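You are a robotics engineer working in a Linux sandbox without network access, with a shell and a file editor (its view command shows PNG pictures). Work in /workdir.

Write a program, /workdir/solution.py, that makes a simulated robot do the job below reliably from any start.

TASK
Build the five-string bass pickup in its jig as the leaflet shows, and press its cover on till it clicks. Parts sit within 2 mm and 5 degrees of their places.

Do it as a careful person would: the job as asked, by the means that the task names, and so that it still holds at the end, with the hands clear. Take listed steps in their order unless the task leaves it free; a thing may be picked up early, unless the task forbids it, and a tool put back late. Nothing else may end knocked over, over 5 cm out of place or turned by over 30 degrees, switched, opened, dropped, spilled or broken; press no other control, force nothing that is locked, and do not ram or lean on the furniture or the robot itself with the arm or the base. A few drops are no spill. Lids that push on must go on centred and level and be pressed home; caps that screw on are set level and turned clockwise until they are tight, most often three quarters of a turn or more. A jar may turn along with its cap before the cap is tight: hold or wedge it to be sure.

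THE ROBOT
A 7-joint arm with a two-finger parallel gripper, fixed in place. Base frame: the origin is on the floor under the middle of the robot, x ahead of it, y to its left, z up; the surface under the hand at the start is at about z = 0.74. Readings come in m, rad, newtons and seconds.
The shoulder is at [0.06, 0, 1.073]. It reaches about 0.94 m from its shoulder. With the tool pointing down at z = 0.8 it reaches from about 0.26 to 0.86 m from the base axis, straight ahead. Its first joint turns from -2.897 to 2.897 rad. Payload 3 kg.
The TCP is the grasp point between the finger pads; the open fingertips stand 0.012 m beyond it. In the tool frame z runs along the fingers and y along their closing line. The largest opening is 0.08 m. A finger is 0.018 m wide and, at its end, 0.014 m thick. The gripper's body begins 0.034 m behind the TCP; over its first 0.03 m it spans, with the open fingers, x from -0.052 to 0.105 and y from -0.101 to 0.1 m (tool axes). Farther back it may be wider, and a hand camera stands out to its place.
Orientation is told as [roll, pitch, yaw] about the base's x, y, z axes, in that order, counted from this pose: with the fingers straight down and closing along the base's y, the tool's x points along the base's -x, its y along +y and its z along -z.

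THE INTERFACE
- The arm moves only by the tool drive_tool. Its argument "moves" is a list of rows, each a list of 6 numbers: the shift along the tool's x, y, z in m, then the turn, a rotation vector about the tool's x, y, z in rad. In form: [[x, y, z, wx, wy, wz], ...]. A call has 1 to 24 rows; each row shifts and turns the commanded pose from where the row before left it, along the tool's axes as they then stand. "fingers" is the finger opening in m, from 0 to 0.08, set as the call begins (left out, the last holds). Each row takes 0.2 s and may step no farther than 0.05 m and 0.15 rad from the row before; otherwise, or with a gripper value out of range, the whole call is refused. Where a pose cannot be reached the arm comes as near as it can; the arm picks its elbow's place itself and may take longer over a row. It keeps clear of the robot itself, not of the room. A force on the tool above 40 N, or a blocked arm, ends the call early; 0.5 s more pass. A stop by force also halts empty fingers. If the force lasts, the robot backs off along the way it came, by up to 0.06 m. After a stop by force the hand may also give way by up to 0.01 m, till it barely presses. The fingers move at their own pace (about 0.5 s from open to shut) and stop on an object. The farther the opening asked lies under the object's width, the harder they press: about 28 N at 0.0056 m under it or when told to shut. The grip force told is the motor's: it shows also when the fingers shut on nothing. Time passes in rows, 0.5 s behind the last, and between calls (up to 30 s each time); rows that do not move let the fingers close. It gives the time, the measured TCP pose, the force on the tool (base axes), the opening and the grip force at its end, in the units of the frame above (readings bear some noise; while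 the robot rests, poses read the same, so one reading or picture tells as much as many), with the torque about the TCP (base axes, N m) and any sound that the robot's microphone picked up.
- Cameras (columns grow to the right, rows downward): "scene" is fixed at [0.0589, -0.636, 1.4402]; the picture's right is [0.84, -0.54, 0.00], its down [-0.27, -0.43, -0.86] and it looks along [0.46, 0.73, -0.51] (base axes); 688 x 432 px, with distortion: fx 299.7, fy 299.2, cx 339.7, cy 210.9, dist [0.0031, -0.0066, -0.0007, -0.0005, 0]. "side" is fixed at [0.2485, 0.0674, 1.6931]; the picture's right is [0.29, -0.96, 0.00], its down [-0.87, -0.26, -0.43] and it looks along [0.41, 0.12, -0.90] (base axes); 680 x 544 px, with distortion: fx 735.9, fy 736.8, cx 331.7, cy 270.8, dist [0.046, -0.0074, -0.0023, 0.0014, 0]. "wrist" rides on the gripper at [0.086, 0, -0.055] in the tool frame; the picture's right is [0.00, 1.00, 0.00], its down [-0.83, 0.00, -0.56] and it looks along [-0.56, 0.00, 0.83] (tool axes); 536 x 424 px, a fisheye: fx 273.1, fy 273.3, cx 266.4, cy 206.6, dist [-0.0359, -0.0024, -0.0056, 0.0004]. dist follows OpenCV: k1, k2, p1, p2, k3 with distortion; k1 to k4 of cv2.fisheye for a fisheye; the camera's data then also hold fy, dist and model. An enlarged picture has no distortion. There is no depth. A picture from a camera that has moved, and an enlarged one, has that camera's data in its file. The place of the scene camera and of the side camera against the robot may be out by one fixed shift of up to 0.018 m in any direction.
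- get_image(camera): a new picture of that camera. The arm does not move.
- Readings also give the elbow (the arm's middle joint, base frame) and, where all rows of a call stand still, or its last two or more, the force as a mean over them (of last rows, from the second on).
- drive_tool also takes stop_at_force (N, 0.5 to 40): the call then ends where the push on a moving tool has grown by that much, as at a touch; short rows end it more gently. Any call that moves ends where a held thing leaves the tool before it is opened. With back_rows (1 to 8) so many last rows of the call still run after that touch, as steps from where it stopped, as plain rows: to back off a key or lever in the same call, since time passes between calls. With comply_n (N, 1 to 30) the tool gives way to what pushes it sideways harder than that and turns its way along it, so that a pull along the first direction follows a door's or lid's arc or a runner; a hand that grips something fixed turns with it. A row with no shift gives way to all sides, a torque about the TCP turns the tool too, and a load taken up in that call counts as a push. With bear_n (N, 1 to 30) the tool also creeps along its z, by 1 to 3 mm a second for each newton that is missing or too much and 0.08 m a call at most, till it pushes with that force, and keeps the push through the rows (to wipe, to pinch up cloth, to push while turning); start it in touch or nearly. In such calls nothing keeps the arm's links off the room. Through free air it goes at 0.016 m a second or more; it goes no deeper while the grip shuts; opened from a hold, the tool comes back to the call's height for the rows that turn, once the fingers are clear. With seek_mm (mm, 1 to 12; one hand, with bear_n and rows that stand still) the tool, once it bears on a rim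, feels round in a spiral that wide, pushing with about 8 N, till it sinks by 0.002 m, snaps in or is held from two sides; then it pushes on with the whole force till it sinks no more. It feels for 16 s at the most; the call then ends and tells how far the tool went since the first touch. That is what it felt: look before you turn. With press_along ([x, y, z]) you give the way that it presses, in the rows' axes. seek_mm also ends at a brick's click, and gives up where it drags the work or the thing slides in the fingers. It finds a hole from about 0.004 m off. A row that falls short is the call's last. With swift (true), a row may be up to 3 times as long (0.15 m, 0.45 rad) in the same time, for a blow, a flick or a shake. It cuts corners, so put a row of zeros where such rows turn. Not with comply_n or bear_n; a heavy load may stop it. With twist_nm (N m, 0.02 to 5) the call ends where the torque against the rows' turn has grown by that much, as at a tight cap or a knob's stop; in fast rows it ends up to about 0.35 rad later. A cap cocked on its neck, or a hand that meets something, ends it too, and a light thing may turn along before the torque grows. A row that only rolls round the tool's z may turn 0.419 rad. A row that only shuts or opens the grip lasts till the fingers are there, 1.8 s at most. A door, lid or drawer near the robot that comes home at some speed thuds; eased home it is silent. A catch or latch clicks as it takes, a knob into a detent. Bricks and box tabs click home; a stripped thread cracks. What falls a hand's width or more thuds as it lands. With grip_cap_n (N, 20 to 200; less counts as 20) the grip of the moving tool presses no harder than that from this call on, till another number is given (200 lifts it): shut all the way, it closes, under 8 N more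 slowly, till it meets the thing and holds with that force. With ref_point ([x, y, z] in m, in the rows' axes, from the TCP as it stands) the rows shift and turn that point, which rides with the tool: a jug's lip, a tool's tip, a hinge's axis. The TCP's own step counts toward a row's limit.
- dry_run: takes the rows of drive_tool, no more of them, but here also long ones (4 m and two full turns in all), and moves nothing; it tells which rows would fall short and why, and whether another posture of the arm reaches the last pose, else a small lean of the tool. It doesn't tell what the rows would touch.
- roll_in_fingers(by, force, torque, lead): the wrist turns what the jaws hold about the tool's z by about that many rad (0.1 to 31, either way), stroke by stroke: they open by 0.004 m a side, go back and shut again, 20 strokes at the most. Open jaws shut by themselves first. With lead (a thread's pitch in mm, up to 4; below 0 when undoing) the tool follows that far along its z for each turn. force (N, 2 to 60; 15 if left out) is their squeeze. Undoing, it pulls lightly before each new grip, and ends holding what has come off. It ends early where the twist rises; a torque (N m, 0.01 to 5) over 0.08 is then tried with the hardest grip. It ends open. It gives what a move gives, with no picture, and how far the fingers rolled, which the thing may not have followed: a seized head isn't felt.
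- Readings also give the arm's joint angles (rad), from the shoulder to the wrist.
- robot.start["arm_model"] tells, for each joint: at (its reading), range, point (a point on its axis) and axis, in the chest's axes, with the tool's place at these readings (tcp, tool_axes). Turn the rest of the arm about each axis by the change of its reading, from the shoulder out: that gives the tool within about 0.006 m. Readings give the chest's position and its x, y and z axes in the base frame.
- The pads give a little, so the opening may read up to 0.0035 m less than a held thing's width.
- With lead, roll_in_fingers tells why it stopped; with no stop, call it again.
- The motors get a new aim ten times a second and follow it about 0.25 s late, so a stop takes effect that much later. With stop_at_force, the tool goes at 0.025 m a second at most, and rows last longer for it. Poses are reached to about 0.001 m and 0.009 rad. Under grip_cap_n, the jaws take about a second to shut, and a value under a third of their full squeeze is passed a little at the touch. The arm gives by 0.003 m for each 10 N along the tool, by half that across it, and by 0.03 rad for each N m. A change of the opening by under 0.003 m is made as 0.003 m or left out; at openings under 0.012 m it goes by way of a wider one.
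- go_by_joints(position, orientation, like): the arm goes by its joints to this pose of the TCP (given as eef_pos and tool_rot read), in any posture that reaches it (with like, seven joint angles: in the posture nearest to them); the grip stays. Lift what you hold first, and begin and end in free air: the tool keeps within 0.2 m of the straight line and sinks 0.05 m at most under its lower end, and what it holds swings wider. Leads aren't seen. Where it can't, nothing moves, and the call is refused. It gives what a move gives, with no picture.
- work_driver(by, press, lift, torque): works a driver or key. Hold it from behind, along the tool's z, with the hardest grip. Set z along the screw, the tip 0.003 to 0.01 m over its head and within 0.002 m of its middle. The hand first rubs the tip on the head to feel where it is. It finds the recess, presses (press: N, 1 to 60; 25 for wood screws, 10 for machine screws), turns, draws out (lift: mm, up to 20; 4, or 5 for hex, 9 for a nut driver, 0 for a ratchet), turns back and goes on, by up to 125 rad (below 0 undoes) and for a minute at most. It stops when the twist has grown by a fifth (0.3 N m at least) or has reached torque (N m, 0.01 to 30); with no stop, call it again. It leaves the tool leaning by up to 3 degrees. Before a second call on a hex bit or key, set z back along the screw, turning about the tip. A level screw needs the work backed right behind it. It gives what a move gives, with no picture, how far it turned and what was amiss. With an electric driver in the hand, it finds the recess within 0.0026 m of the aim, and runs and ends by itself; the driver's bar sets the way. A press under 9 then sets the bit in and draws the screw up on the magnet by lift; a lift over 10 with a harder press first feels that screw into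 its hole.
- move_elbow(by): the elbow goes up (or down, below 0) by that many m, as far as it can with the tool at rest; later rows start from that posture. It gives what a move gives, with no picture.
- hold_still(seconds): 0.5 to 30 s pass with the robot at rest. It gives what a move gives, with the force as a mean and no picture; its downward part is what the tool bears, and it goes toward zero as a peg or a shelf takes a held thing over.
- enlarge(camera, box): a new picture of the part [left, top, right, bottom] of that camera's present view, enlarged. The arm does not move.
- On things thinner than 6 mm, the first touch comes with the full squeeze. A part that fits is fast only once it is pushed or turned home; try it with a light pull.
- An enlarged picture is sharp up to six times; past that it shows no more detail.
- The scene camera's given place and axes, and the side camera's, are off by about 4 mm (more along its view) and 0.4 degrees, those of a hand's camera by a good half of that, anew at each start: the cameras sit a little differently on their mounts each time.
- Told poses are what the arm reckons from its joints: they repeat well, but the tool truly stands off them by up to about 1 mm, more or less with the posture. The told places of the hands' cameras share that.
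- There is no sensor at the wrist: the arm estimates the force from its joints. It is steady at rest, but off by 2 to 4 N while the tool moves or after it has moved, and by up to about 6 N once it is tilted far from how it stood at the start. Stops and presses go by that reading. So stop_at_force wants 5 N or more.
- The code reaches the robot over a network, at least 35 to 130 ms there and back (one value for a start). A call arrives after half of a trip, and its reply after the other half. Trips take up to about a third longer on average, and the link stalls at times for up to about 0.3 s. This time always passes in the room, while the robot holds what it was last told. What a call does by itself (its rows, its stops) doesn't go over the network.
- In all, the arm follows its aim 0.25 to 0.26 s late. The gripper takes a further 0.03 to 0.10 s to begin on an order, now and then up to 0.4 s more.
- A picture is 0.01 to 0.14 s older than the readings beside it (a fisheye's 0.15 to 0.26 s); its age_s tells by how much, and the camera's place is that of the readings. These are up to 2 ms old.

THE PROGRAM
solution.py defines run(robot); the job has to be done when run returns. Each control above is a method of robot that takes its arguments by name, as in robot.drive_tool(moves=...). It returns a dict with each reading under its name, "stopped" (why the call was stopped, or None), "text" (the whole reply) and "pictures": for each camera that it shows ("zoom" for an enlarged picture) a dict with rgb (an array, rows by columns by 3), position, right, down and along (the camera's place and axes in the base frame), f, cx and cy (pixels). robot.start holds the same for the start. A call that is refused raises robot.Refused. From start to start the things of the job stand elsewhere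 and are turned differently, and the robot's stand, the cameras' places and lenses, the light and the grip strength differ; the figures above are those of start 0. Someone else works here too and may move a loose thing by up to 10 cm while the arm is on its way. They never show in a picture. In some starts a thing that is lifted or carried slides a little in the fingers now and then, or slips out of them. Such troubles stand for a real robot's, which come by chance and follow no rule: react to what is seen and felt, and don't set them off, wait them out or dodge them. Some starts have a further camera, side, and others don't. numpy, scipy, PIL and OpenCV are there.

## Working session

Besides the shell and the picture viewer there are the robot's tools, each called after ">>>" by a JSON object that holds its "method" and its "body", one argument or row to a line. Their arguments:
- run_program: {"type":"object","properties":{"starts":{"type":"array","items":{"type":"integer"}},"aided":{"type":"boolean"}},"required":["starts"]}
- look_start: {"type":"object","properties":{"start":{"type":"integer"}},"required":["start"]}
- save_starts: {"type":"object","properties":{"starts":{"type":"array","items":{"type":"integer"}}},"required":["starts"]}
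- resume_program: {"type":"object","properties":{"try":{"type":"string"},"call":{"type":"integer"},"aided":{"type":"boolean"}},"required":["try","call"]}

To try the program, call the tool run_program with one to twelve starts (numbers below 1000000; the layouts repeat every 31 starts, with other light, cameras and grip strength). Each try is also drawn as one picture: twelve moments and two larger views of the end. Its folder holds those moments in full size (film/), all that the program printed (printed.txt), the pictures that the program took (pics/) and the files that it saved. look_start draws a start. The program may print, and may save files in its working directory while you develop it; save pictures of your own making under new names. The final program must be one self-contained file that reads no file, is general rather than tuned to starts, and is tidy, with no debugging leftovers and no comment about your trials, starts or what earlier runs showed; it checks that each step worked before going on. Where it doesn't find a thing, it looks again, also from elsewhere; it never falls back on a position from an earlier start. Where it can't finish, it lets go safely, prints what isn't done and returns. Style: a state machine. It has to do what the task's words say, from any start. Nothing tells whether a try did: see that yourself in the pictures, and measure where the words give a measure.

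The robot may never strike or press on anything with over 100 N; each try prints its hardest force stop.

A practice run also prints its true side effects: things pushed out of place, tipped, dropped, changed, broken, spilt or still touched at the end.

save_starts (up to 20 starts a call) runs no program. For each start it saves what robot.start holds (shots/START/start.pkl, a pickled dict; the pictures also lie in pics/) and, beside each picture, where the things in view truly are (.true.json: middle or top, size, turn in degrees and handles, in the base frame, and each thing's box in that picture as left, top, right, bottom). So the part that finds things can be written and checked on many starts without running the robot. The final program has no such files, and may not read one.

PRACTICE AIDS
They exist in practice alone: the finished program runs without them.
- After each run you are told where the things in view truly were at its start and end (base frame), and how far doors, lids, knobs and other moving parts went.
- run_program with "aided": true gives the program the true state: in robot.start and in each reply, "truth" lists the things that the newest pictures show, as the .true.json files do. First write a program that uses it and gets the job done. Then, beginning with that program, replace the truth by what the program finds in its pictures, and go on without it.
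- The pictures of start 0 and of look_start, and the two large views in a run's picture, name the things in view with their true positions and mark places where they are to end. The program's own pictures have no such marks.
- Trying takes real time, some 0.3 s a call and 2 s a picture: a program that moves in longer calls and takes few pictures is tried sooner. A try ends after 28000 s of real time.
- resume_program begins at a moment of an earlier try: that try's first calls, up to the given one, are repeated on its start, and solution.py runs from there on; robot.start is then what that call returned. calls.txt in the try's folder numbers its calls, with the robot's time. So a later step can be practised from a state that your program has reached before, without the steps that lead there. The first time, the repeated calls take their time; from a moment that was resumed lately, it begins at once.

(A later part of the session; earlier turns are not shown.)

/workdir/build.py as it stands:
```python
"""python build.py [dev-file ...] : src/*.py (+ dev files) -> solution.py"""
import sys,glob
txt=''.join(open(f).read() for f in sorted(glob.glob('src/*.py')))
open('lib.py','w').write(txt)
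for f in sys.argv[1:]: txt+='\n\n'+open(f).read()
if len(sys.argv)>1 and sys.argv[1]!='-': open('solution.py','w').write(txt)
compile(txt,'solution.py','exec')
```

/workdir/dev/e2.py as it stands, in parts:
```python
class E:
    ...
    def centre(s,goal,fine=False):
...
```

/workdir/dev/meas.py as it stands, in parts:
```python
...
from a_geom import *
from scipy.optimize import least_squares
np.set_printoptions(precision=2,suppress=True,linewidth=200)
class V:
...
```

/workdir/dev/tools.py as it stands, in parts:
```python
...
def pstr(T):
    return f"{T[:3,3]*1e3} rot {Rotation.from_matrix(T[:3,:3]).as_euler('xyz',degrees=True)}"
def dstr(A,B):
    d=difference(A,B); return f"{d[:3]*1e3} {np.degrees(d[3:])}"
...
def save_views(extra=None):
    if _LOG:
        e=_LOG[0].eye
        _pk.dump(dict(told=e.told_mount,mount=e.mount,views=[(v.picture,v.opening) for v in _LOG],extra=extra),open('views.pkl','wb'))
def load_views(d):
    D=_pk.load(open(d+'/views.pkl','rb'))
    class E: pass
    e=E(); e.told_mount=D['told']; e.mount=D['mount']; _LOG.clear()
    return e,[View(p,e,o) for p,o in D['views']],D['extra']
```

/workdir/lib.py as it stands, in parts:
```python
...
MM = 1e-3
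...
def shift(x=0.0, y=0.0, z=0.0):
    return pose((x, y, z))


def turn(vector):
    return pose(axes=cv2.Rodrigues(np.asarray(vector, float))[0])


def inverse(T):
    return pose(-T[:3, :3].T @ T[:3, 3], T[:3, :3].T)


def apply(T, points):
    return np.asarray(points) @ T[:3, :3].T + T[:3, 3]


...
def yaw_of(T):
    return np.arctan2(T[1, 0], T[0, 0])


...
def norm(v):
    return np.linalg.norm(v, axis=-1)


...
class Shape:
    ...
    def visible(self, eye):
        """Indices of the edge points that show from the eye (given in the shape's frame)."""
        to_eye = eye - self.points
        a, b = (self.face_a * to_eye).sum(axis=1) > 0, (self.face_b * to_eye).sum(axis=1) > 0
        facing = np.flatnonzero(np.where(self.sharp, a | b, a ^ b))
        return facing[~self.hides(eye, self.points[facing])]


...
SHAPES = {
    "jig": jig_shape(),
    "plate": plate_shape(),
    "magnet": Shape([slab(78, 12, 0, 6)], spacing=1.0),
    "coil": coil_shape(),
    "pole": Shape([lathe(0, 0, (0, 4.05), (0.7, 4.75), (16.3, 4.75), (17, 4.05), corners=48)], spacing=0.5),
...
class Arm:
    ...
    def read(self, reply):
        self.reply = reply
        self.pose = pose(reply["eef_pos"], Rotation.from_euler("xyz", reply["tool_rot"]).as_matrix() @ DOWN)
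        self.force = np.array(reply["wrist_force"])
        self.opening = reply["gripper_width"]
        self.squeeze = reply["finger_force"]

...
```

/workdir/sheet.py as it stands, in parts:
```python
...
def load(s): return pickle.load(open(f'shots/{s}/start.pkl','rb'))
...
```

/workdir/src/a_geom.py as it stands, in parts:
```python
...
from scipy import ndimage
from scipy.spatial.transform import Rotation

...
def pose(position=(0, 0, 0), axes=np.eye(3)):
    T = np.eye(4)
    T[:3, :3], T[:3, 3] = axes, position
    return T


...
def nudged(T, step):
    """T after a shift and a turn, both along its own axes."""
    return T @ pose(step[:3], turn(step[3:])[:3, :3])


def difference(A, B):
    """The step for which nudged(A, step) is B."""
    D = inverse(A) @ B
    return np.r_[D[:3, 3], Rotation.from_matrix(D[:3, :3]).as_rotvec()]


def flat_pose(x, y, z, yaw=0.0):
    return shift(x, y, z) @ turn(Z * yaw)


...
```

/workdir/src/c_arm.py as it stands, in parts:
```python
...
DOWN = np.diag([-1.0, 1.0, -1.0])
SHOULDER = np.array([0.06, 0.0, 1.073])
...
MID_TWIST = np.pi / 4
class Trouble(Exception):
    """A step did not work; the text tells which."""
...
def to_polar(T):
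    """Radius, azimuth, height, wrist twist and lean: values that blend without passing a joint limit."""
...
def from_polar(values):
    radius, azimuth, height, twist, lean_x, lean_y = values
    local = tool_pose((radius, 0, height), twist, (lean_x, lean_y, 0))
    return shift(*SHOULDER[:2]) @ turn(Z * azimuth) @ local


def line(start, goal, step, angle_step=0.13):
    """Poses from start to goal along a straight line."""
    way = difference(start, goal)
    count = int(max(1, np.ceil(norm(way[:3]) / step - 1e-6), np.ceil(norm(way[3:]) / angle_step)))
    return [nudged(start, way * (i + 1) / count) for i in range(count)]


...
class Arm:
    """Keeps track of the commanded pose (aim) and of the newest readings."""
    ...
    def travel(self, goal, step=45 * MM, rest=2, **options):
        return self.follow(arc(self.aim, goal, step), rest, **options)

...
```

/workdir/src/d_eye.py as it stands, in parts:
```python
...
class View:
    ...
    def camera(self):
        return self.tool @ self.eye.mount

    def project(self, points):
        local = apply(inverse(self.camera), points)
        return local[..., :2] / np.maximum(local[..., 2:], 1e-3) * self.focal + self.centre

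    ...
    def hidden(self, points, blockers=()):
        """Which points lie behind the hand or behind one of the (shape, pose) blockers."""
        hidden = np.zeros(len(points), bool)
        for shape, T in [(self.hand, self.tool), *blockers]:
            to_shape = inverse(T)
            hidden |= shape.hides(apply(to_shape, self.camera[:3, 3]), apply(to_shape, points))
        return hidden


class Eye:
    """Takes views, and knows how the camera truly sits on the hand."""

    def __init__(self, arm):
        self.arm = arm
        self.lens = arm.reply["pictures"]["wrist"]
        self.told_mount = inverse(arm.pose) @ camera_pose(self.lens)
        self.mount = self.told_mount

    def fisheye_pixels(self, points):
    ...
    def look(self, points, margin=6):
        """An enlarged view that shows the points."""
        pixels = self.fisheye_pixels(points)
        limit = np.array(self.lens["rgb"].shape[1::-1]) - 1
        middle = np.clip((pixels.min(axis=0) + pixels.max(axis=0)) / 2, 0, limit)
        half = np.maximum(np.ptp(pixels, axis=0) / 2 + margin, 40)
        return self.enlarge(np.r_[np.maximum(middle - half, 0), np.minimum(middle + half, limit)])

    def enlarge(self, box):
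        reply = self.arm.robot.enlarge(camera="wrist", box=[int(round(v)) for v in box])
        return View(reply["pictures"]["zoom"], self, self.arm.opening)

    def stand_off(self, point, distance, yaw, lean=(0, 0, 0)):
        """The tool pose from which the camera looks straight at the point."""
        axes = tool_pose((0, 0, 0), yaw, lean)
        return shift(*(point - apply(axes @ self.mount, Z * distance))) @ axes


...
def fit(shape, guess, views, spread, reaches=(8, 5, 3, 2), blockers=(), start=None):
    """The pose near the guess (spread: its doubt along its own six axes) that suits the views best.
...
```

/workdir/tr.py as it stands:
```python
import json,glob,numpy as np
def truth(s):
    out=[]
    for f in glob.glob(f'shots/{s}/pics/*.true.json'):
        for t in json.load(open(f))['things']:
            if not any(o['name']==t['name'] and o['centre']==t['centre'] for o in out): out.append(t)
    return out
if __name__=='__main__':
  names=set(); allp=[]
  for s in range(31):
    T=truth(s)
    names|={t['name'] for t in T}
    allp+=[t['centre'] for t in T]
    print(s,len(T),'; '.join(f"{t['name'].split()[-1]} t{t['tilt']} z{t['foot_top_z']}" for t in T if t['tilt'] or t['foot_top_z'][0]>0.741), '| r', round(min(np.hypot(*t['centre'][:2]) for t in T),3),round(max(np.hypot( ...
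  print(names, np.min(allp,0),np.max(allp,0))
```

View /workdir/v/a.png

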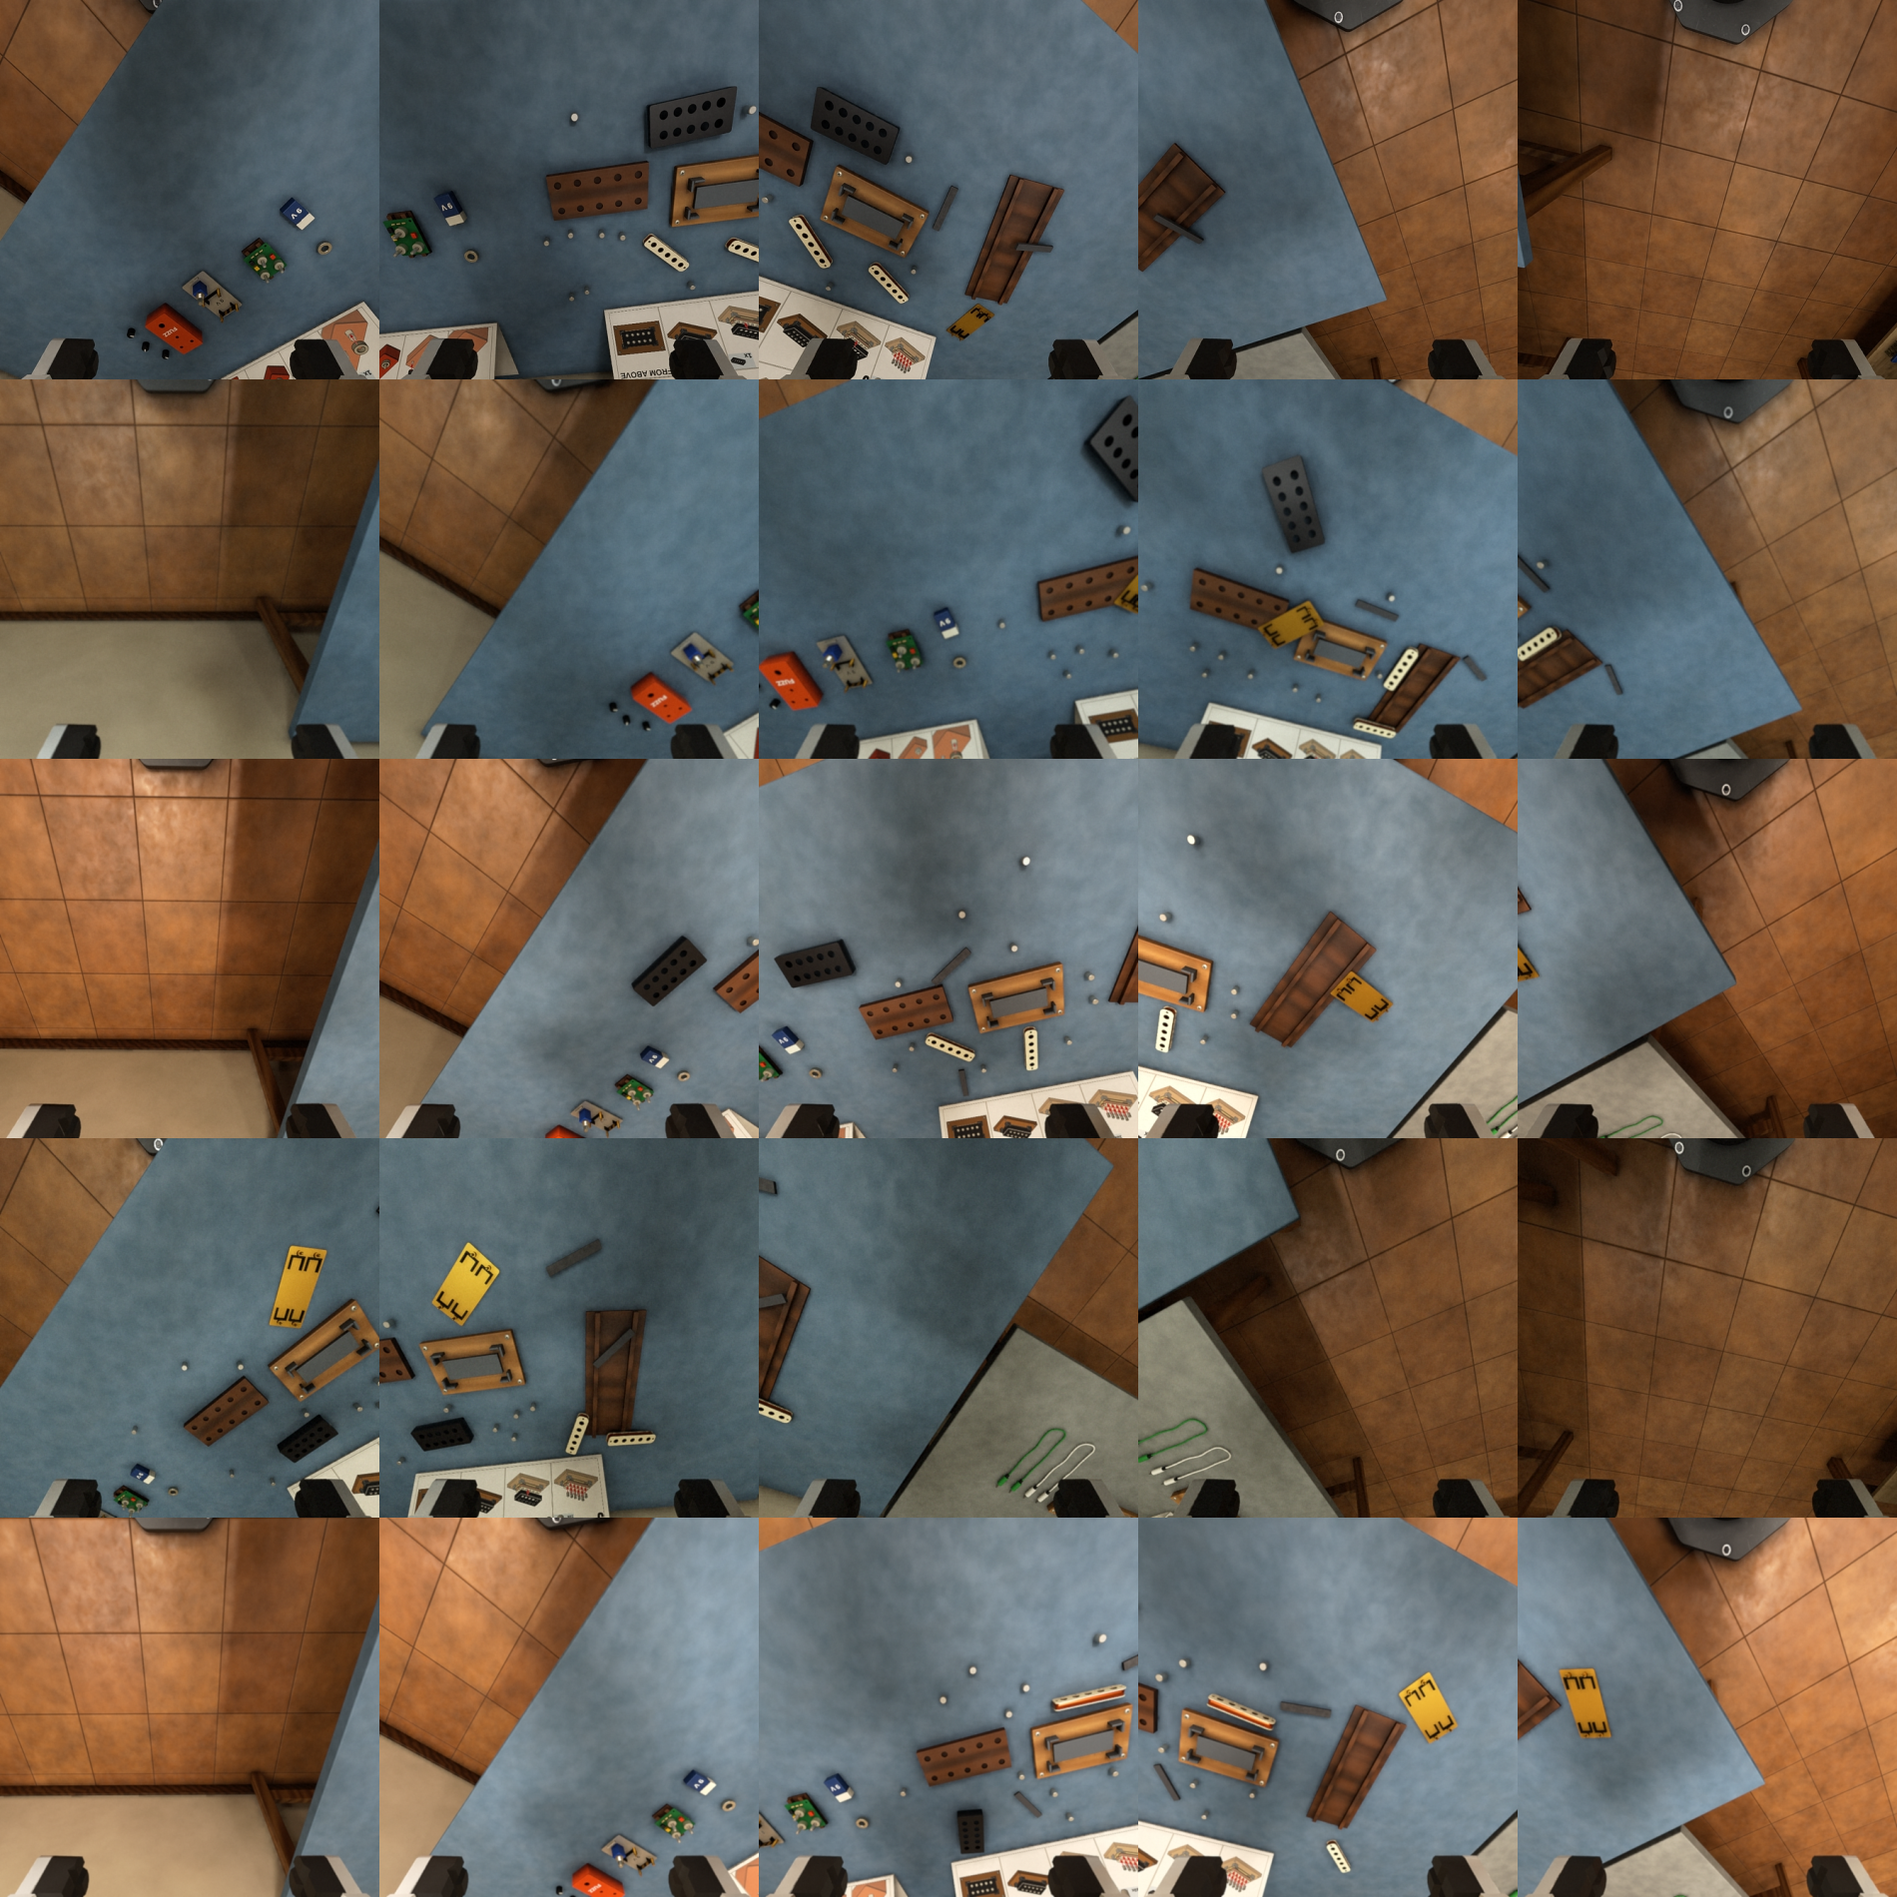

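```bash
cd /workdir; cat > src/e_search.py <<'EOF'


# ---------------------------------------------------------------- searching views for things

TABLE_GUESS = 0.74


class Relief:
    """Edges and colours of several views, gathered on a grid of places above a patch of the table.

    An edge is kept as a complex number with twice its direction as the angle."""

    LEVEL = 3 * MM

    def __init__(self, views, low, high, table, cell=1.5 * MM, levels=18):
        self.views, self.cell, self.table = views, cell, table
        self.origin = np.r_[low[:2], table]
        self.size = tuple(np.ceil((high[:2] - low[:2]) / cell).astype(int))
        edges = np.zeros((levels, *self.size[::-1], 2), np.float32)
        tones = np.zeros((levels, *self.size[::-1], 3), np.float32)
        seen = np.zeros((levels, *self.size[::-1]), np.float32)
        for view in views:
            flat, shown = self.flatten(view)
            field = self.edge_field(flat, shown)
            flat = self.shrink(flat * shown[..., None])
            shown = self.shrink(shown)
            for level in range(levels):
                lift = self.lifting(view, level * self.LEVEL)
                for total, layer in ((edges, field), (tones, flat), (seen, shown)):
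                    total[level] += cv2.warpAffine(layer, lift, self.size)
        share = 1 / np.maximum(seen, 0.5)[..., None]
        self.edges = (edges * share).view(np.complex64)[..., 0]
        self.tones, self.seen = tones * share, seen

    def shrink(self, layer):
        return cv2.resize(layer, self.size, interpolation=cv2.INTER_AREA)

    def flatten(self, view):
        """The view as the table's plane would look from above, at half the cell size."""
        to_camera = inverse(view.camera)
        corner = apply(to_camera, self.origin - [self.cell / 4, self.cell / 4, 0])
        lens = np.array([[view.focal, 0, view.centre[0]], [0, view.focal, view.centre[1]], [0, 0, 1]])
        warp = lens @ np.c_[to_camera[:3, :2] * self.cell / 2, corner]
        size, flags = (2 * self.size[0], 2 * self.size[1]), cv2.WARP_INVERSE_MAP | cv2.INTER_LINEAR
        flat = cv2.warpPerspective(view.tones, warp, size, flags=flags, borderMode=cv2.BORDER_REPLICATE)
        shown = cv2.warpPerspective(view.clear_mask(), warp, size, flags=flags)
        ahead = np.add.outer(np.arange(size[1]) * warp[2, 1], np.arange(size[0]) * warp[2, 0]) + warp[2, 2]
        return flat, (shown * (ahead > 0)).astype(np.float32)

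    def edge_field(self, flat, shown):
        dx, dy = (cv2.Sobel(flat, -1, *order, scale=1000 / 8) for order in ((1, 0), (0, 1)))
        strongest = (dx * dx + dy * dy).argmax(axis=2)[..., None]
        dx, dy = (np.take_along_axis(d, strongest, 2)[..., 0] for d in (dx, dy))
        on_edge = cv2.Canny(dx.astype(np.int16), dy.astype(np.int16), 15, 30, L2gradient=True) > 0
        power = dx * dx + dy * dy + 1e-6
        field = np.dstack([dy * dy - dx * dx, -2 * dx * dy]) * (on_edge * shown / power)[..., None]
        field = cv2.GaussianBlur(self.shrink(field.astype(np.float32)), (0, 0), 1.0) * 5
        return field / np.maximum(norm(field), 1)[..., None]

    def lifting(self, view, height):
        """Moves a flattened view from the table's plane to one that is higher."""
        eye = (view.camera[:3, 3] - self.origin) / self.cell
        scale = 1 - height / self.cell / eye[2]
        return np.c_[np.eye(2) * scale, eye[:2] * (1 - scale)]

    def cells(self, points):
        index = np.rint((points - self.origin) / [self.cell, self.cell, self.LEVEL]).astype(np.int32)
        x, y, z = (np.clip(index[..., i], 0, n - 1) for i, n in enumerate(self.seen.shape[::-1]))
        return (z * self.size[1] + y) * self.size[0] + x

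    def places(self, mask, every=2):
        """The table's points under the cells of a mask."""
        y, x = np.nonzero(mask[::every, ::every])
        return self.origin + np.c_[x, y, 0 * x] * self.cell * every

    def score(self, outline, positions, axes):
        """How well an outline lies on edges, for many poses at once."""
        points, tangents = outline
        cells = self.cells(positions[:, None] + points @ axes.transpose(0, 2, 1))
        along = tangents @ axes.transpose(0, 2, 1)
        turns = (along[..., 0] - 1j * along[..., 1]) ** 2
        return (self.edges.ravel()[cells] * turns).real.mean(axis=1)


def outline_of(shape, attitude, count=64):
    """Points and directions of the edges that a shape in this attitude shows from above."""
    up = attitude[2, :3]
    index = shape.visible(shape.middle + up * 100)
    index = index[np.abs(shape.tangents[index] @ up) < 0.7]
    marks = np.cumsum(shape.weights[index])
    index = index[np.searchsorted(marks, (np.arange(count) + 0.5) / count * marks[-1])]
    return shape.points[index], shape.tangents[index]


def spread_out(positions, scores, apart, count):
    """Indices of the best scores whose positions keep apart."""
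    chosen, scores = [], scores.copy()
    while len(chosen) < count and scores.max(initial=-1) > 0:
        chosen.append(scores.argmax())
        scores[norm(positions[:, :2] - positions[chosen[-1], :2]) < apart] = -1
    return chosen


def scan(relief, shape, attitudes, places, yaws, count, apart):
    """The best few poses among all places, yaws and attitudes (poses over a place)."""
    best = np.full(len(places), -1.0)
    poses = np.zeros((len(places), 4, 4))
    for attitude in attitudes:
        outline = outline_of(shape, attitude)
        for yaw in yaws:
            T = turn(Z * yaw) @ attitude
            scores = relief.score(outline, places + T[:3, 3], T[None, :3, :3])
            better = scores > best
            best[better], poses[better] = scores[better], T
    poses[:, :3, 3] += places
    return [poses[i] for i in spread_out(places, best, apart, count)]
EOF
python - <<'EOF'
s=open('/workdir/src/d_eye.py').read()
s=s.replace('''        return hidden


class Eye''','''        return hidden

    def clear_mask(self):
        """1 where the picture is free of the hand."""
        mask = np.ones(self.rgb.shape[:2], np.float32)
        for solid in self.hand.solids[1:]:
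            outline = cv2.convexHull(self.project(apply(self.tool, solid.corners)).round().astype(np.int32))
            cv2.fillConvexPoly(mask, outline, 0)
        return cv2.erode(mask, np.ones((9, 9)), borderValue=0)


class Eye''')
open('/workdir/src/d_eye.py','w').write(s)
EOF
python build.py; cat > dev/t_jig.py <<'EOF'
exec(open('lib.py').read()); exec(open('dev/tools.py').read())
import time,glob
def find_jig(view):
    foot=apply(view.tool,[-0.13,0,0])
    R=Relief([view],foot-0.33,foot+0.33,TABLE_GUESS,2*MM,11)
    warm=R.tones[6,...,0]-R.tones[6,...,2]
    mask=(cv2.GaussianBlur(warm,(0,0),14)-cv2.GaussianBlur(warm,(0,0),3)>0.15)&(R.seen[6]>0.9)
    pl=R.places(mask)
    out=[]
    for T in scan(R,SHAPES['jig'],[shift()],pl,np.radians(np.arange(0,180,3)),3,0.03):
        T2,q=fit(SHAPES['jig'],T,[view],[5e-3,5e-3,3e-3,5e-3,5e-3,0.05],(4,3,2)); out.append((q,T2))
    return out,len(pl)
for d in sorted(glob.glob('runs/012_start*')):
    e,vs,_=load_views(d); t=time.time(); line_=''
    for v in vs:
        out,n=find_jig(v)
        if out: q,T=max(out,key=lambda o:o[0]); line_+=f' | {n} {q:.2f}'+(f' {T[:3,3]*1e3} {np.degrees(yaw_of(T)):.1f}' if q>0.3 else '')
    print(d[-2:],f'{time.time()-t:.1f}s',line_)
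EOF
python dev/t_jig.py
```

```text
31 1.2s  | 1636 0.30 | 1650 0.82 [598.87 160.52 738.05] 89.9 | 2530 0.88 [596.69 160.92 737.36] 89.8 | 1613 0.27 | 154 0.13
32 1.2s  | 1250 0.29 | 1908 0.23 | 3035 0.84 [591.83 321.72 738.33] 135.0 | 1485 0.17 | 799 0.32 [ 732.66 -420.17  741.6 ] 135.3
33 1.3s  | 2020 0.29 | 2499 0.73 [309.22 607.6  738.87] 135.1 | 1446 0.30 | 2115 0.35 [864.08  69.33 741.14] 39.5 | 900 0.16
34 1.1s  | 910 0.30 | 1231 0.22 | 1638 0.84 [520.46 387.35 742.89] 134.7 | 1644 0.71 [522.47 389.24 742.63] 134.3 | 1080 0.24
35 1.2s  | 703 0.32 [  5.94 309.97 740.34] 45.1 | 1768 0.27 | 2889 0.85 [591.44 318.88 748.07] 135.0 | 1430 0.24 | 712 0.34 [ 742.66 -426.56  743.59] 135.3
36 1.3s  | 1036 0.14 | 1642 0.31 [422.86 393.81 730.51] 53.5 | 3372 0.80 [628.39 286.49 739.05] 135.1 | 2015 0.28 | 840 0.33 [ 747.23 -433.59  741.32] 134.9
37 1.2s  | 51 0.28 | 1413 0.32 [167.16 293.83 741.35] -0.1 | 2767 0.79 [648.03 210.13 744.92] 90.0 | 1137 0.77 [649.06 209.22 744.44] 89.8 | 1967 0.32 [ 666.17 -545.38  740.46] 178.2
38 1.1s  | 2412 0.80 [ 600.03 -236.87  740.06] 89.8 | 2191 0.77 [ 598.25 -234.28  739.31] 89.5 | 932 0.16 | 1003 0.17 | 80 0.17
39 1.2s  | 1260 0.22 | 2282 0.83 [456.38 469.28 735.57] 134.9 | 1467 0.78 [458.01 462.54 738.01] 135.1 | 1377 0.25 | 725 0.28
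40 1.3s  | 1942 0.23 | 2295 0.83 [450.08 459.9  741.4 ] 135.0 | 1390 0.81 [447.8  460.34 740.77] 134.9 | 1542 0.23 | 1029 0.29
41 1.1s  | 1378 0.41 [ 72.26 721.86 731.99] 87.2 | 2249 0.83 [290.51 594.44 745.56] 0.2 | 1379 0.26 | 637 0.32 [875.85 147.43 737.54] 13.4 | 746 0.24
42 1.2s  | 745 0.31 [ 731.5  -408.68  740.06] 135.5 | 1331 0.28 | 2435 0.83 [554.74 361.29 739.01] 134.9 | 1940 0.37 [580.63 517.19 736.99] 46.1 | 958 0.16
```

```bash
cd /workdir; python - <<'EOF'
import numpy as np
from tr import truth
J={0:(598,160,90),1:(592,322,135),2:(309,607,135),3:(521,388,135),4:(591,319,135),5:(628,286,135),6:(648,210,90),7:(599,-236,90),8:(457,466,135),9:(449,460,135),10:(290,594,180),11:(555,361,135)}
A=[]
for s,(x,y,a) in J.items():
    a=np.radians(a); R=np.array([[np.cos(a),np.sin(a)],[np.sin(a),-np.cos(a)]])
    P=(np.array([t['centre'][:2] for t in truth(s)])*1e3-[x,y])@R.T; A.append(P)
    print(s,'robot',(R@(np.array([60,0])-[x,y])).round(),'along',P[:,0].min().round(),P[:,0].max().round(),'depth',P[:,1].min().round(),P[:,1].max().round())
EOF
```

```text
0 robot [-160. -538.] along -284.0 268.0 depth -130.0 180.0
1 robot [ 148. -604.] along -356.0 238.0 depth -141.0 199.0
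2 robot [-253. -605.] along -333.0 268.0 depth -194.0 162.0
3 robot [  52. -600.] along -288.0 326.0 depth -192.0 179.0
4 robot [ 150. -601.] along -267.0 278.0 depth -148.0 194.0
5 robot [ 199. -604.] along -345.0 262.0 depth -212.0 123.0
6 robot [-210. -588.] along -248.0 269.0 depth -237.0 198.0
7 robot [ 236. -539.] along -343.0 249.0 depth -148.0 193.0
8 robot [ -49. -610.] along -339.0 237.0 depth -188.0 181.0
9 robot [ -50. -600.] along -313.0 282.0 depth -173.0 185.0
10 robot [ 230. -594.] along -307.0 306.0 depth -161.0 189.0
11 robot [  95. -605.] along -262.0 271.0 depth -171.0 165.0
```

```bash
cd /workdir; python - <<'EOF'
s=open('src/a_geom.py').read()
s=s.replace("from scipy.spatial.transform import Rotation","from scipy.optimize import least_squares\nfrom scipy.spatial.transform import Rotation")
open('src/a_geom.py','w').write(s)
s=open('src/c_arm.py').read()
s=s.replace('''def line(start''','''def spare_reach(T):
    """How much farther the arm could stretch at this pose; below 0 it is out of reach."""
    x, y, z = apply(inverse(T), SHOULDER) + [0, 0, 0.207]
    return 0.7194 - np.hypot(np.hypot(x, y) - 0.088, z)


def in_range(T, spare=10 * MM):
    radius, _, _, twist, _, _ = to_polar(T)
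    return spare_reach(T) > spare and radius > 0.27 and abs(twist - MID_TWIST) < 2.6


def line(start''')
open('src/c_arm.py','w').write(s)
EOF
cat > src/f_survey.py <<'EOF'


# ---------------------------------------------------------------- the jig and the camera's mount

def jig_in(view):
    """The jig's pose if the view shows it. Its y axis points away from the robot."""
    foot = apply(view.tool, [-0.13, 0, 0])
    relief = Relief([view], foot - 0.33, foot + 0.33, TABLE_GUESS, 2 * MM, 11)
    warmth = relief.tones[6, ..., 0] - relief.tones[6, ..., 2]
    pads = cv2.GaussianBlur(warmth, (0, 0), 14) - cv2.GaussianBlur(warmth, (0, 0), 3) > 0.1
    places = relief.places(pads & (relief.seen[6] > 0.9))
    for guess in scan(relief, SHAPES["jig"], [shift()], places, np.radians(np.arange(0, 180, 3)), 3, 0.03):
        T, agreement = fit(SHAPES["jig"], guess, [view], [0.005, 0.005, 0.003, 0.005, 0.005, 0.05], (4, 3, 2))
        if agreement > 0.5:
            return T if T[:3, 1] @ (T[:3, 3] - SHOULDER) > 0 else T @ turn(Z * np.pi)
    return None


def find_jig(arm, eye):
    """Sweeps the hand camera round the robot, the second time from other places."""
    here = to_polar(arm.pose)[1]
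    for radius, azimuths in ((0.47, (30, 65, -5, -40, 100)), (0.56, range(-58, 120, 22))):
        for azimuth in sorted(np.radians(azimuths), key=lambda a: abs(a - here)):
            arm.travel(from_polar([radius, azimuth, 1.09, 0, 0, 0]))
            jig = jig_in(eye.enlarge([126, 20, 406, 290]))
            if jig is not None:
                return jig
    raise Trouble("the jig was not found")


def calibration_views(arm, eye, jig):
    shape, views = SHAPES["jig"], []
    azimuth = to_polar(jig @ pose(axes=DOWN))[1]
    for twist, pitch, roll in ((0, -15, 0), (-80, 10, 15), (-30, 20, 0), (50, 0, -20), (100, 25, 0), (170, 15, 0)):
        yaw = azimuth + np.radians(twist)
        lean = apply(turn(Z * yaw), np.radians([roll, pitch, 0]))
        stand = eye.stand_off(apply(jig, shape.middle), 0.21, yaw, lean)
        if in_range(stand):
            arm.travel(stand, rest=3)
            views.append(eye.look(apply(jig, shape.corners)))
    return views


def calibrate(eye, jig, views):
    """Finds the camera's mount and the jig's pose that agree with the jig as seen from all sides."""
    def misses(x):
        mount, level = nudged(eye.told_mount, x[:6]), flat_pose(*x[6:])
        rows = [difference(level, view.tool @ mount @ T) / np.repeat([0.3 * MM, 0.002], 3) for view, T in seen]
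        return np.r_[np.ravel(rows), x[:6] / 0.005]

    x = np.r_[np.zeros(6), jig[:3, 3], yaw_of(jig)]
    for reaches, doubt in (((30, 20, 14, 10, 6, 3, 2), 0.01), ((10, 6, 3, 2), 0.002), ((4, 3, 2), 0.002)):
        fits = [(view, *fit(SHAPES["jig"], jig, [view], [doubt] * 6, reaches)) for view in views]
        seen = [(view, inverse(view.camera) @ T) for view, T, agreement in fits if agreement > 0.35]
        if len(seen) >= 2:
            x = least_squares(misses, x, loss="soft_l1", x_scale=MM).x
            eye.mount, jig = nudged(eye.told_mount, x[:6]), flat_pose(*x[6:])
    if len(seen) < 4 or np.abs(misses(x)).mean() > 1.5:
        return None
    return jig


def survey_views(arm, eye, jig, spots):
    """A view of the table round each spot (given along and across the jig)."""
    views = []
    for along, across in spots:
        spot = jig @ shift(along, across)
        yaw = yaw_of(jig) + np.pi / 2
        stands = [eye.stand_off(spot[:3, 3], 0.34, yaw, apply(turn(Z * yaw), Y * np.radians(pitch)))
                  for pitch in (18, 9, 0, -9, -18)]
        stands = [T for T in stands if in_range(T) and apply(inverse(jig), T[:3, 3])[1] < 0.13]
        if stands:
            arm.travel(stands[0])
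            views.append(eye.enlarge([151, 92, 381, 290]))
    return views
EOF
cat > dev/e4.py <<'EOF'
def run(robot):
    arm=Arm(robot); eye=Eye(arm)
    jig=find_jig(arm,eye); n0=len(_LOG)
    vs=calibration_views(arm,eye,jig); n1=len(_LOG)
    J=calibrate(eye,jig,vs)
    print(len(vs),pstr(J) if J is not None else None,dstr(eye.told_mount,eye.mount))
    spots=[(a*s,b) for b,s in ((-0.16,1),(0.0,-1),(0.15,1)) for a in (-0.32,-0.16,0,0.16,0.32)]
    sv=survey_views(arm,eye,J if J is not None else jig,spots)
    save_views(dict(jig0=jig,jig=J,n0=n0,n1=n1))
EOF
python build.py dev/tools.py dev/e4.py
```

```text
(no output)
```

>>> {"method": "run_program", "body": {
  "starts": [62,64]
}}

```text
start 62: the program ran to its end; ended at 57 s after 47 calls; force stops 0; side effects: none; picture: runs/013_start62/film.png
truly, at the start (base frame, m): brass baseplate middle [0.736, 0.428, 0.748], turned -11.0 degrees; bar magnet middle [0.535, 0.255, 0.743], turned 5.0 degrees; pickup coil middle [0.7, 0.083, 0.746], turned 46.0 degrees; bar magnet middle [0.515, 0.42, 0.756], turned 103.0 degrees; pickup coil middle [0.717, 0.233, 0.746], turned -118.0 degrees; steel pole middle [0.644, -0.03, 0.748], turned -106.0 degrees; steel pole middle [0.491, 0.173, 0.748], turned 35.0 degrees; steel pole middle [0.663, 0.26, 0.748], turned 84.0 degrees; steel pole middle [0.778, 0.134, 0.748], turned 90.0 degrees; steel pole middle [0.762, -0.067, 0.748], turned 155.0 degrees; steel pole middle [0.646, -0.124, 0.748], turned 119.0 degrees; steel pole middle [0.775, -0.098, 0.748], turned 48.0 degrees; steel pole middle [0.653, 0.005, 0.748], turned 134.0 degrees; steel pole middle [0.468, -0.053, 0.748], turned -170.0 degrees; steel pole middle [0.637, -0.082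, 0.748], turned -170.0 degrees; pickup cover middle [0.49, 0.095, 0.75], turned -87.0 degrees
truly, at the end (base frame, m): brass baseplate middle [0.736, 0.428, 0.748], turned -11.0 degrees; bar magnet middle [0.535, 0.255, 0.743], turned 5.0 degrees; pickup coil middle [0.7, 0.083, 0.746], turned 46.0 degrees; bar magnet middle [0.515, 0.42, 0.756], turned 103.0 degrees; pickup coil middle [0.717, 0.233, 0.746], turned -118.0 degrees; steel pole middle [0.644, -0.03, 0.748], turned -106.0 degrees; steel pole middle [0.491, 0.173, 0.748], turned 35.0 degrees; steel pole middle [0.663, 0.26, 0.748], turned 84.0 degrees; steel pole middle [0.778, 0.134, 0.748], turned 90.0 degrees; steel pole middle [0.762, -0.067, 0.748], turned 155.0 degrees; steel pole middle [0.646, -0.124, 0.748], turned 119.0 degrees; steel pole middle [0.775, -0.098, 0.748], turned 48.0 degrees; steel pole middle [0.653, 0.005, 0.748], turned 134.0 degrees; steel pole middle [0.468, -0.053, 0.748], turned -170.0 degrees; steel pole middle [0.637, -0.082, 0.748], turned -170.0 degrees; pickup cover middle [0.49, 0.095, 0.75], turned -87.0 degrees
6 [597.95 160.   740.26] rot [  0.     0.   -90.03] [ 2.21 -0.75 -2.4 ] [ 0.04  0.19 -0.06]

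start 64: the program ran to its end; ended at 57 s after 45 calls; force stops 0; side effects: none; picture: runs/013_start64/film.png
truly, at the start (base frame, m): brass baseplate middle [0.366, 0.522, 0.762], turned -174.0 degrees; bar magnet middle [0.082, 0.759, 0.743], turned -70.0 degrees; pickup coil middle [0.218, 0.695, 0.75], turned -135.0 degrees; bar magnet middle [0.221, 0.56, 0.743], turned 134.0 degrees; pickup coil middle [0.316, 0.829, 0.761], turned 135.0 degrees; steel pole middle [0.429, 0.656, 0.748], turned 115.0 degrees; steel pole middle [0.492, 0.589, 0.748], turned 54.0 degrees; steel pole middle [0.193, 0.542, 0.748], turned 129.0 degrees; steel pole middle [0.542, 0.369, 0.748], turned -9.0 degrees; steel pole middle [0.516, 0.527, 0.748], turned 111.0 degrees; steel pole middle [0.397, 0.702, 0.748], turned -11.0 degrees; steel pole middle [0.259, 0.691, 0.748], turned -54.0 degrees; steel pole middle [0.572, 0.55, 0.748], turned 176.0 degrees; steel pole middle [0.551, 0.491, 0.748], turned 4.0 degrees; steel pole middle [0.335, 0.43, 0.748], turned -166.0 degrees; pickup cover middle [0.274, 0.367, 0.75], turned -98.0 degrees
truly, at the end (base frame, m): brass baseplate middle [0.366, 0.522, 0.762], turned -174.0 degrees; bar magnet middle [0.082, 0.759, 0.743], turned -70.0 degrees; pickup coil middle [0.218, 0.695, 0.75], turned -135.0 degrees; bar magnet middle [0.221, 0.56, 0.743], turned 134.0 degrees; pickup coil middle [0.316, 0.829, 0.761], turned 135.0 degrees; steel pole middle [0.429, 0.656, 0.748], turned 115.0 degrees; steel pole middle [0.492, 0.589, 0.748], turned 54.0 degrees; steel pole middle [0.193, 0.542, 0.748], turned 129.0 degrees; steel pole middle [0.542, 0.369, 0.748], turned -9.0 degrees; steel pole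 middle [0.516, 0.527, 0.748], turned 111.0 degrees; steel pole middle [0.397, 0.702, 0.748], turned -11.0 degrees; steel pole middle [0.259, 0.691, 0.748], turned -54.0 degrees; steel pole middle [0.572, 0.55, 0.748], turned 176.0 degrees; steel pole middle [0.551, 0.491, 0.748], turned 4.0 degrees; steel pole middle [0.335, 0.43, 0.748], turned -166.0 degrees; pickup cover middle [0.274, 0.367, 0.75], turned -98.0 degrees
6 [310.21 606.6  739.62] rot [  0.     0.   -45.18] [ 0.42  0.77 -3.2 ] [-0.06 -0.13  0.05]
```

```bash
cd /workdir; cat runs/013*/printed.txt; python - <<'EOF'
exec(open('lib.py').read()); exec(open('dev/tools.py').read())
e,vs,x=load_views('runs/013_start64')
ims=[cv2.resize(v.rgb[...,::-1],(380,380),interpolation=cv2.INTER_AREA) for v in vs[x['n1']:]+vs[x['n0']:x['n1']]]
print(len(ims),vs[-1].focal)
ims+=[ims[0]*0]*5
cv2.imwrite('v/a.png',np.vstack([np.hstack(ims[i:i+5]) for i in range(0,20,5)]))
EOF
```

```text
6 [597.95 160.   740.26] rot [  0.     0.   -90.03] [ 2.21 -0.75 -2.4 ] [ 0.04  0.19 -0.06]
6 [310.21 606.6  739.62] rot [  0.     0.   -45.18] [ 0.42  0.77 -3.2 ] [-0.06 -0.13  0.05]
21 549.7
```

View /workdir/v/a.png

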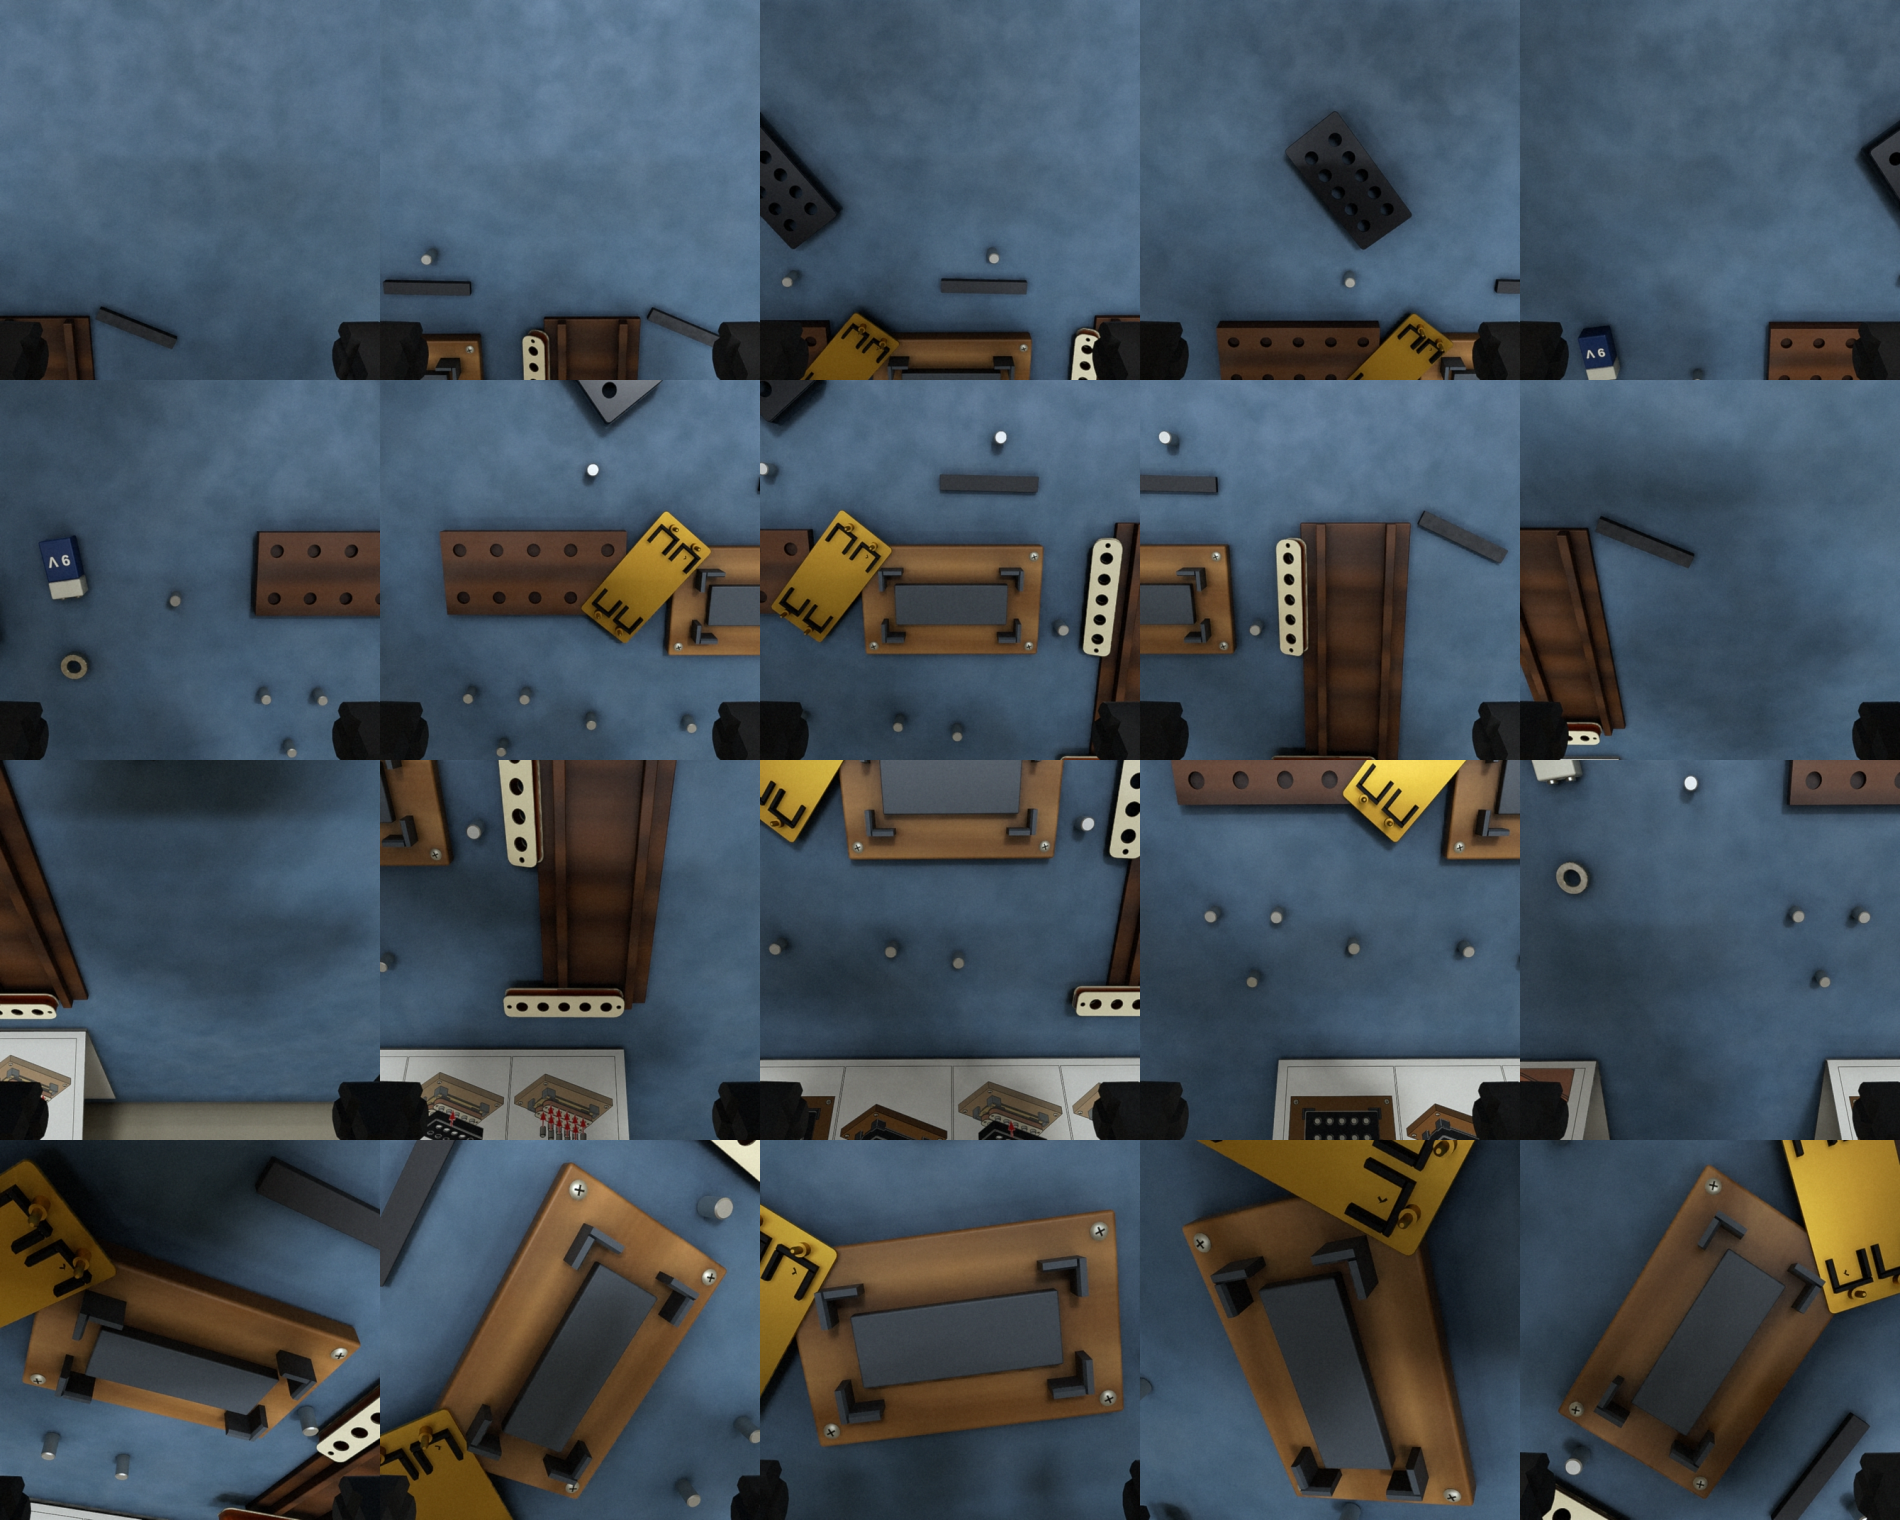

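```bash
cd /workdir; python - <<'EOF'
import pickle,cv2,numpy as np
L=pickle.load(open('runs/008_start0/log.pkl','rb'))
L6=pickle.load(open('runs/006_start0/log.pkl','rb'))
ims=[l['pic']['rgb'][...,::-1] for l in L6 if l['tag']=='plate'][:2]+[l['pic']['rgb'][...,::-1] for l in L6 if l['tag']=='magnet'][:1]
im=cv2.imread('runs/013_start64/pics/'+sorted(f for f in __import__('os').listdir('runs/013_start64/pics') if f.endswith('zoom.png'))[4]); ims.append(cv2.resize(im[:200,180:380],(536,536),interpolation=cv2.INTER_CUBIC))
cv2.imwrite('v/a.png',cv2.resize(np.hstack([(255*(i/255)**0.7).astype(np.uint8) for i in ims]),None,fx=0.8,fy=0.8,interpolation=cv2.INTER_AREA))
EOF
```

```text
(no output)
```

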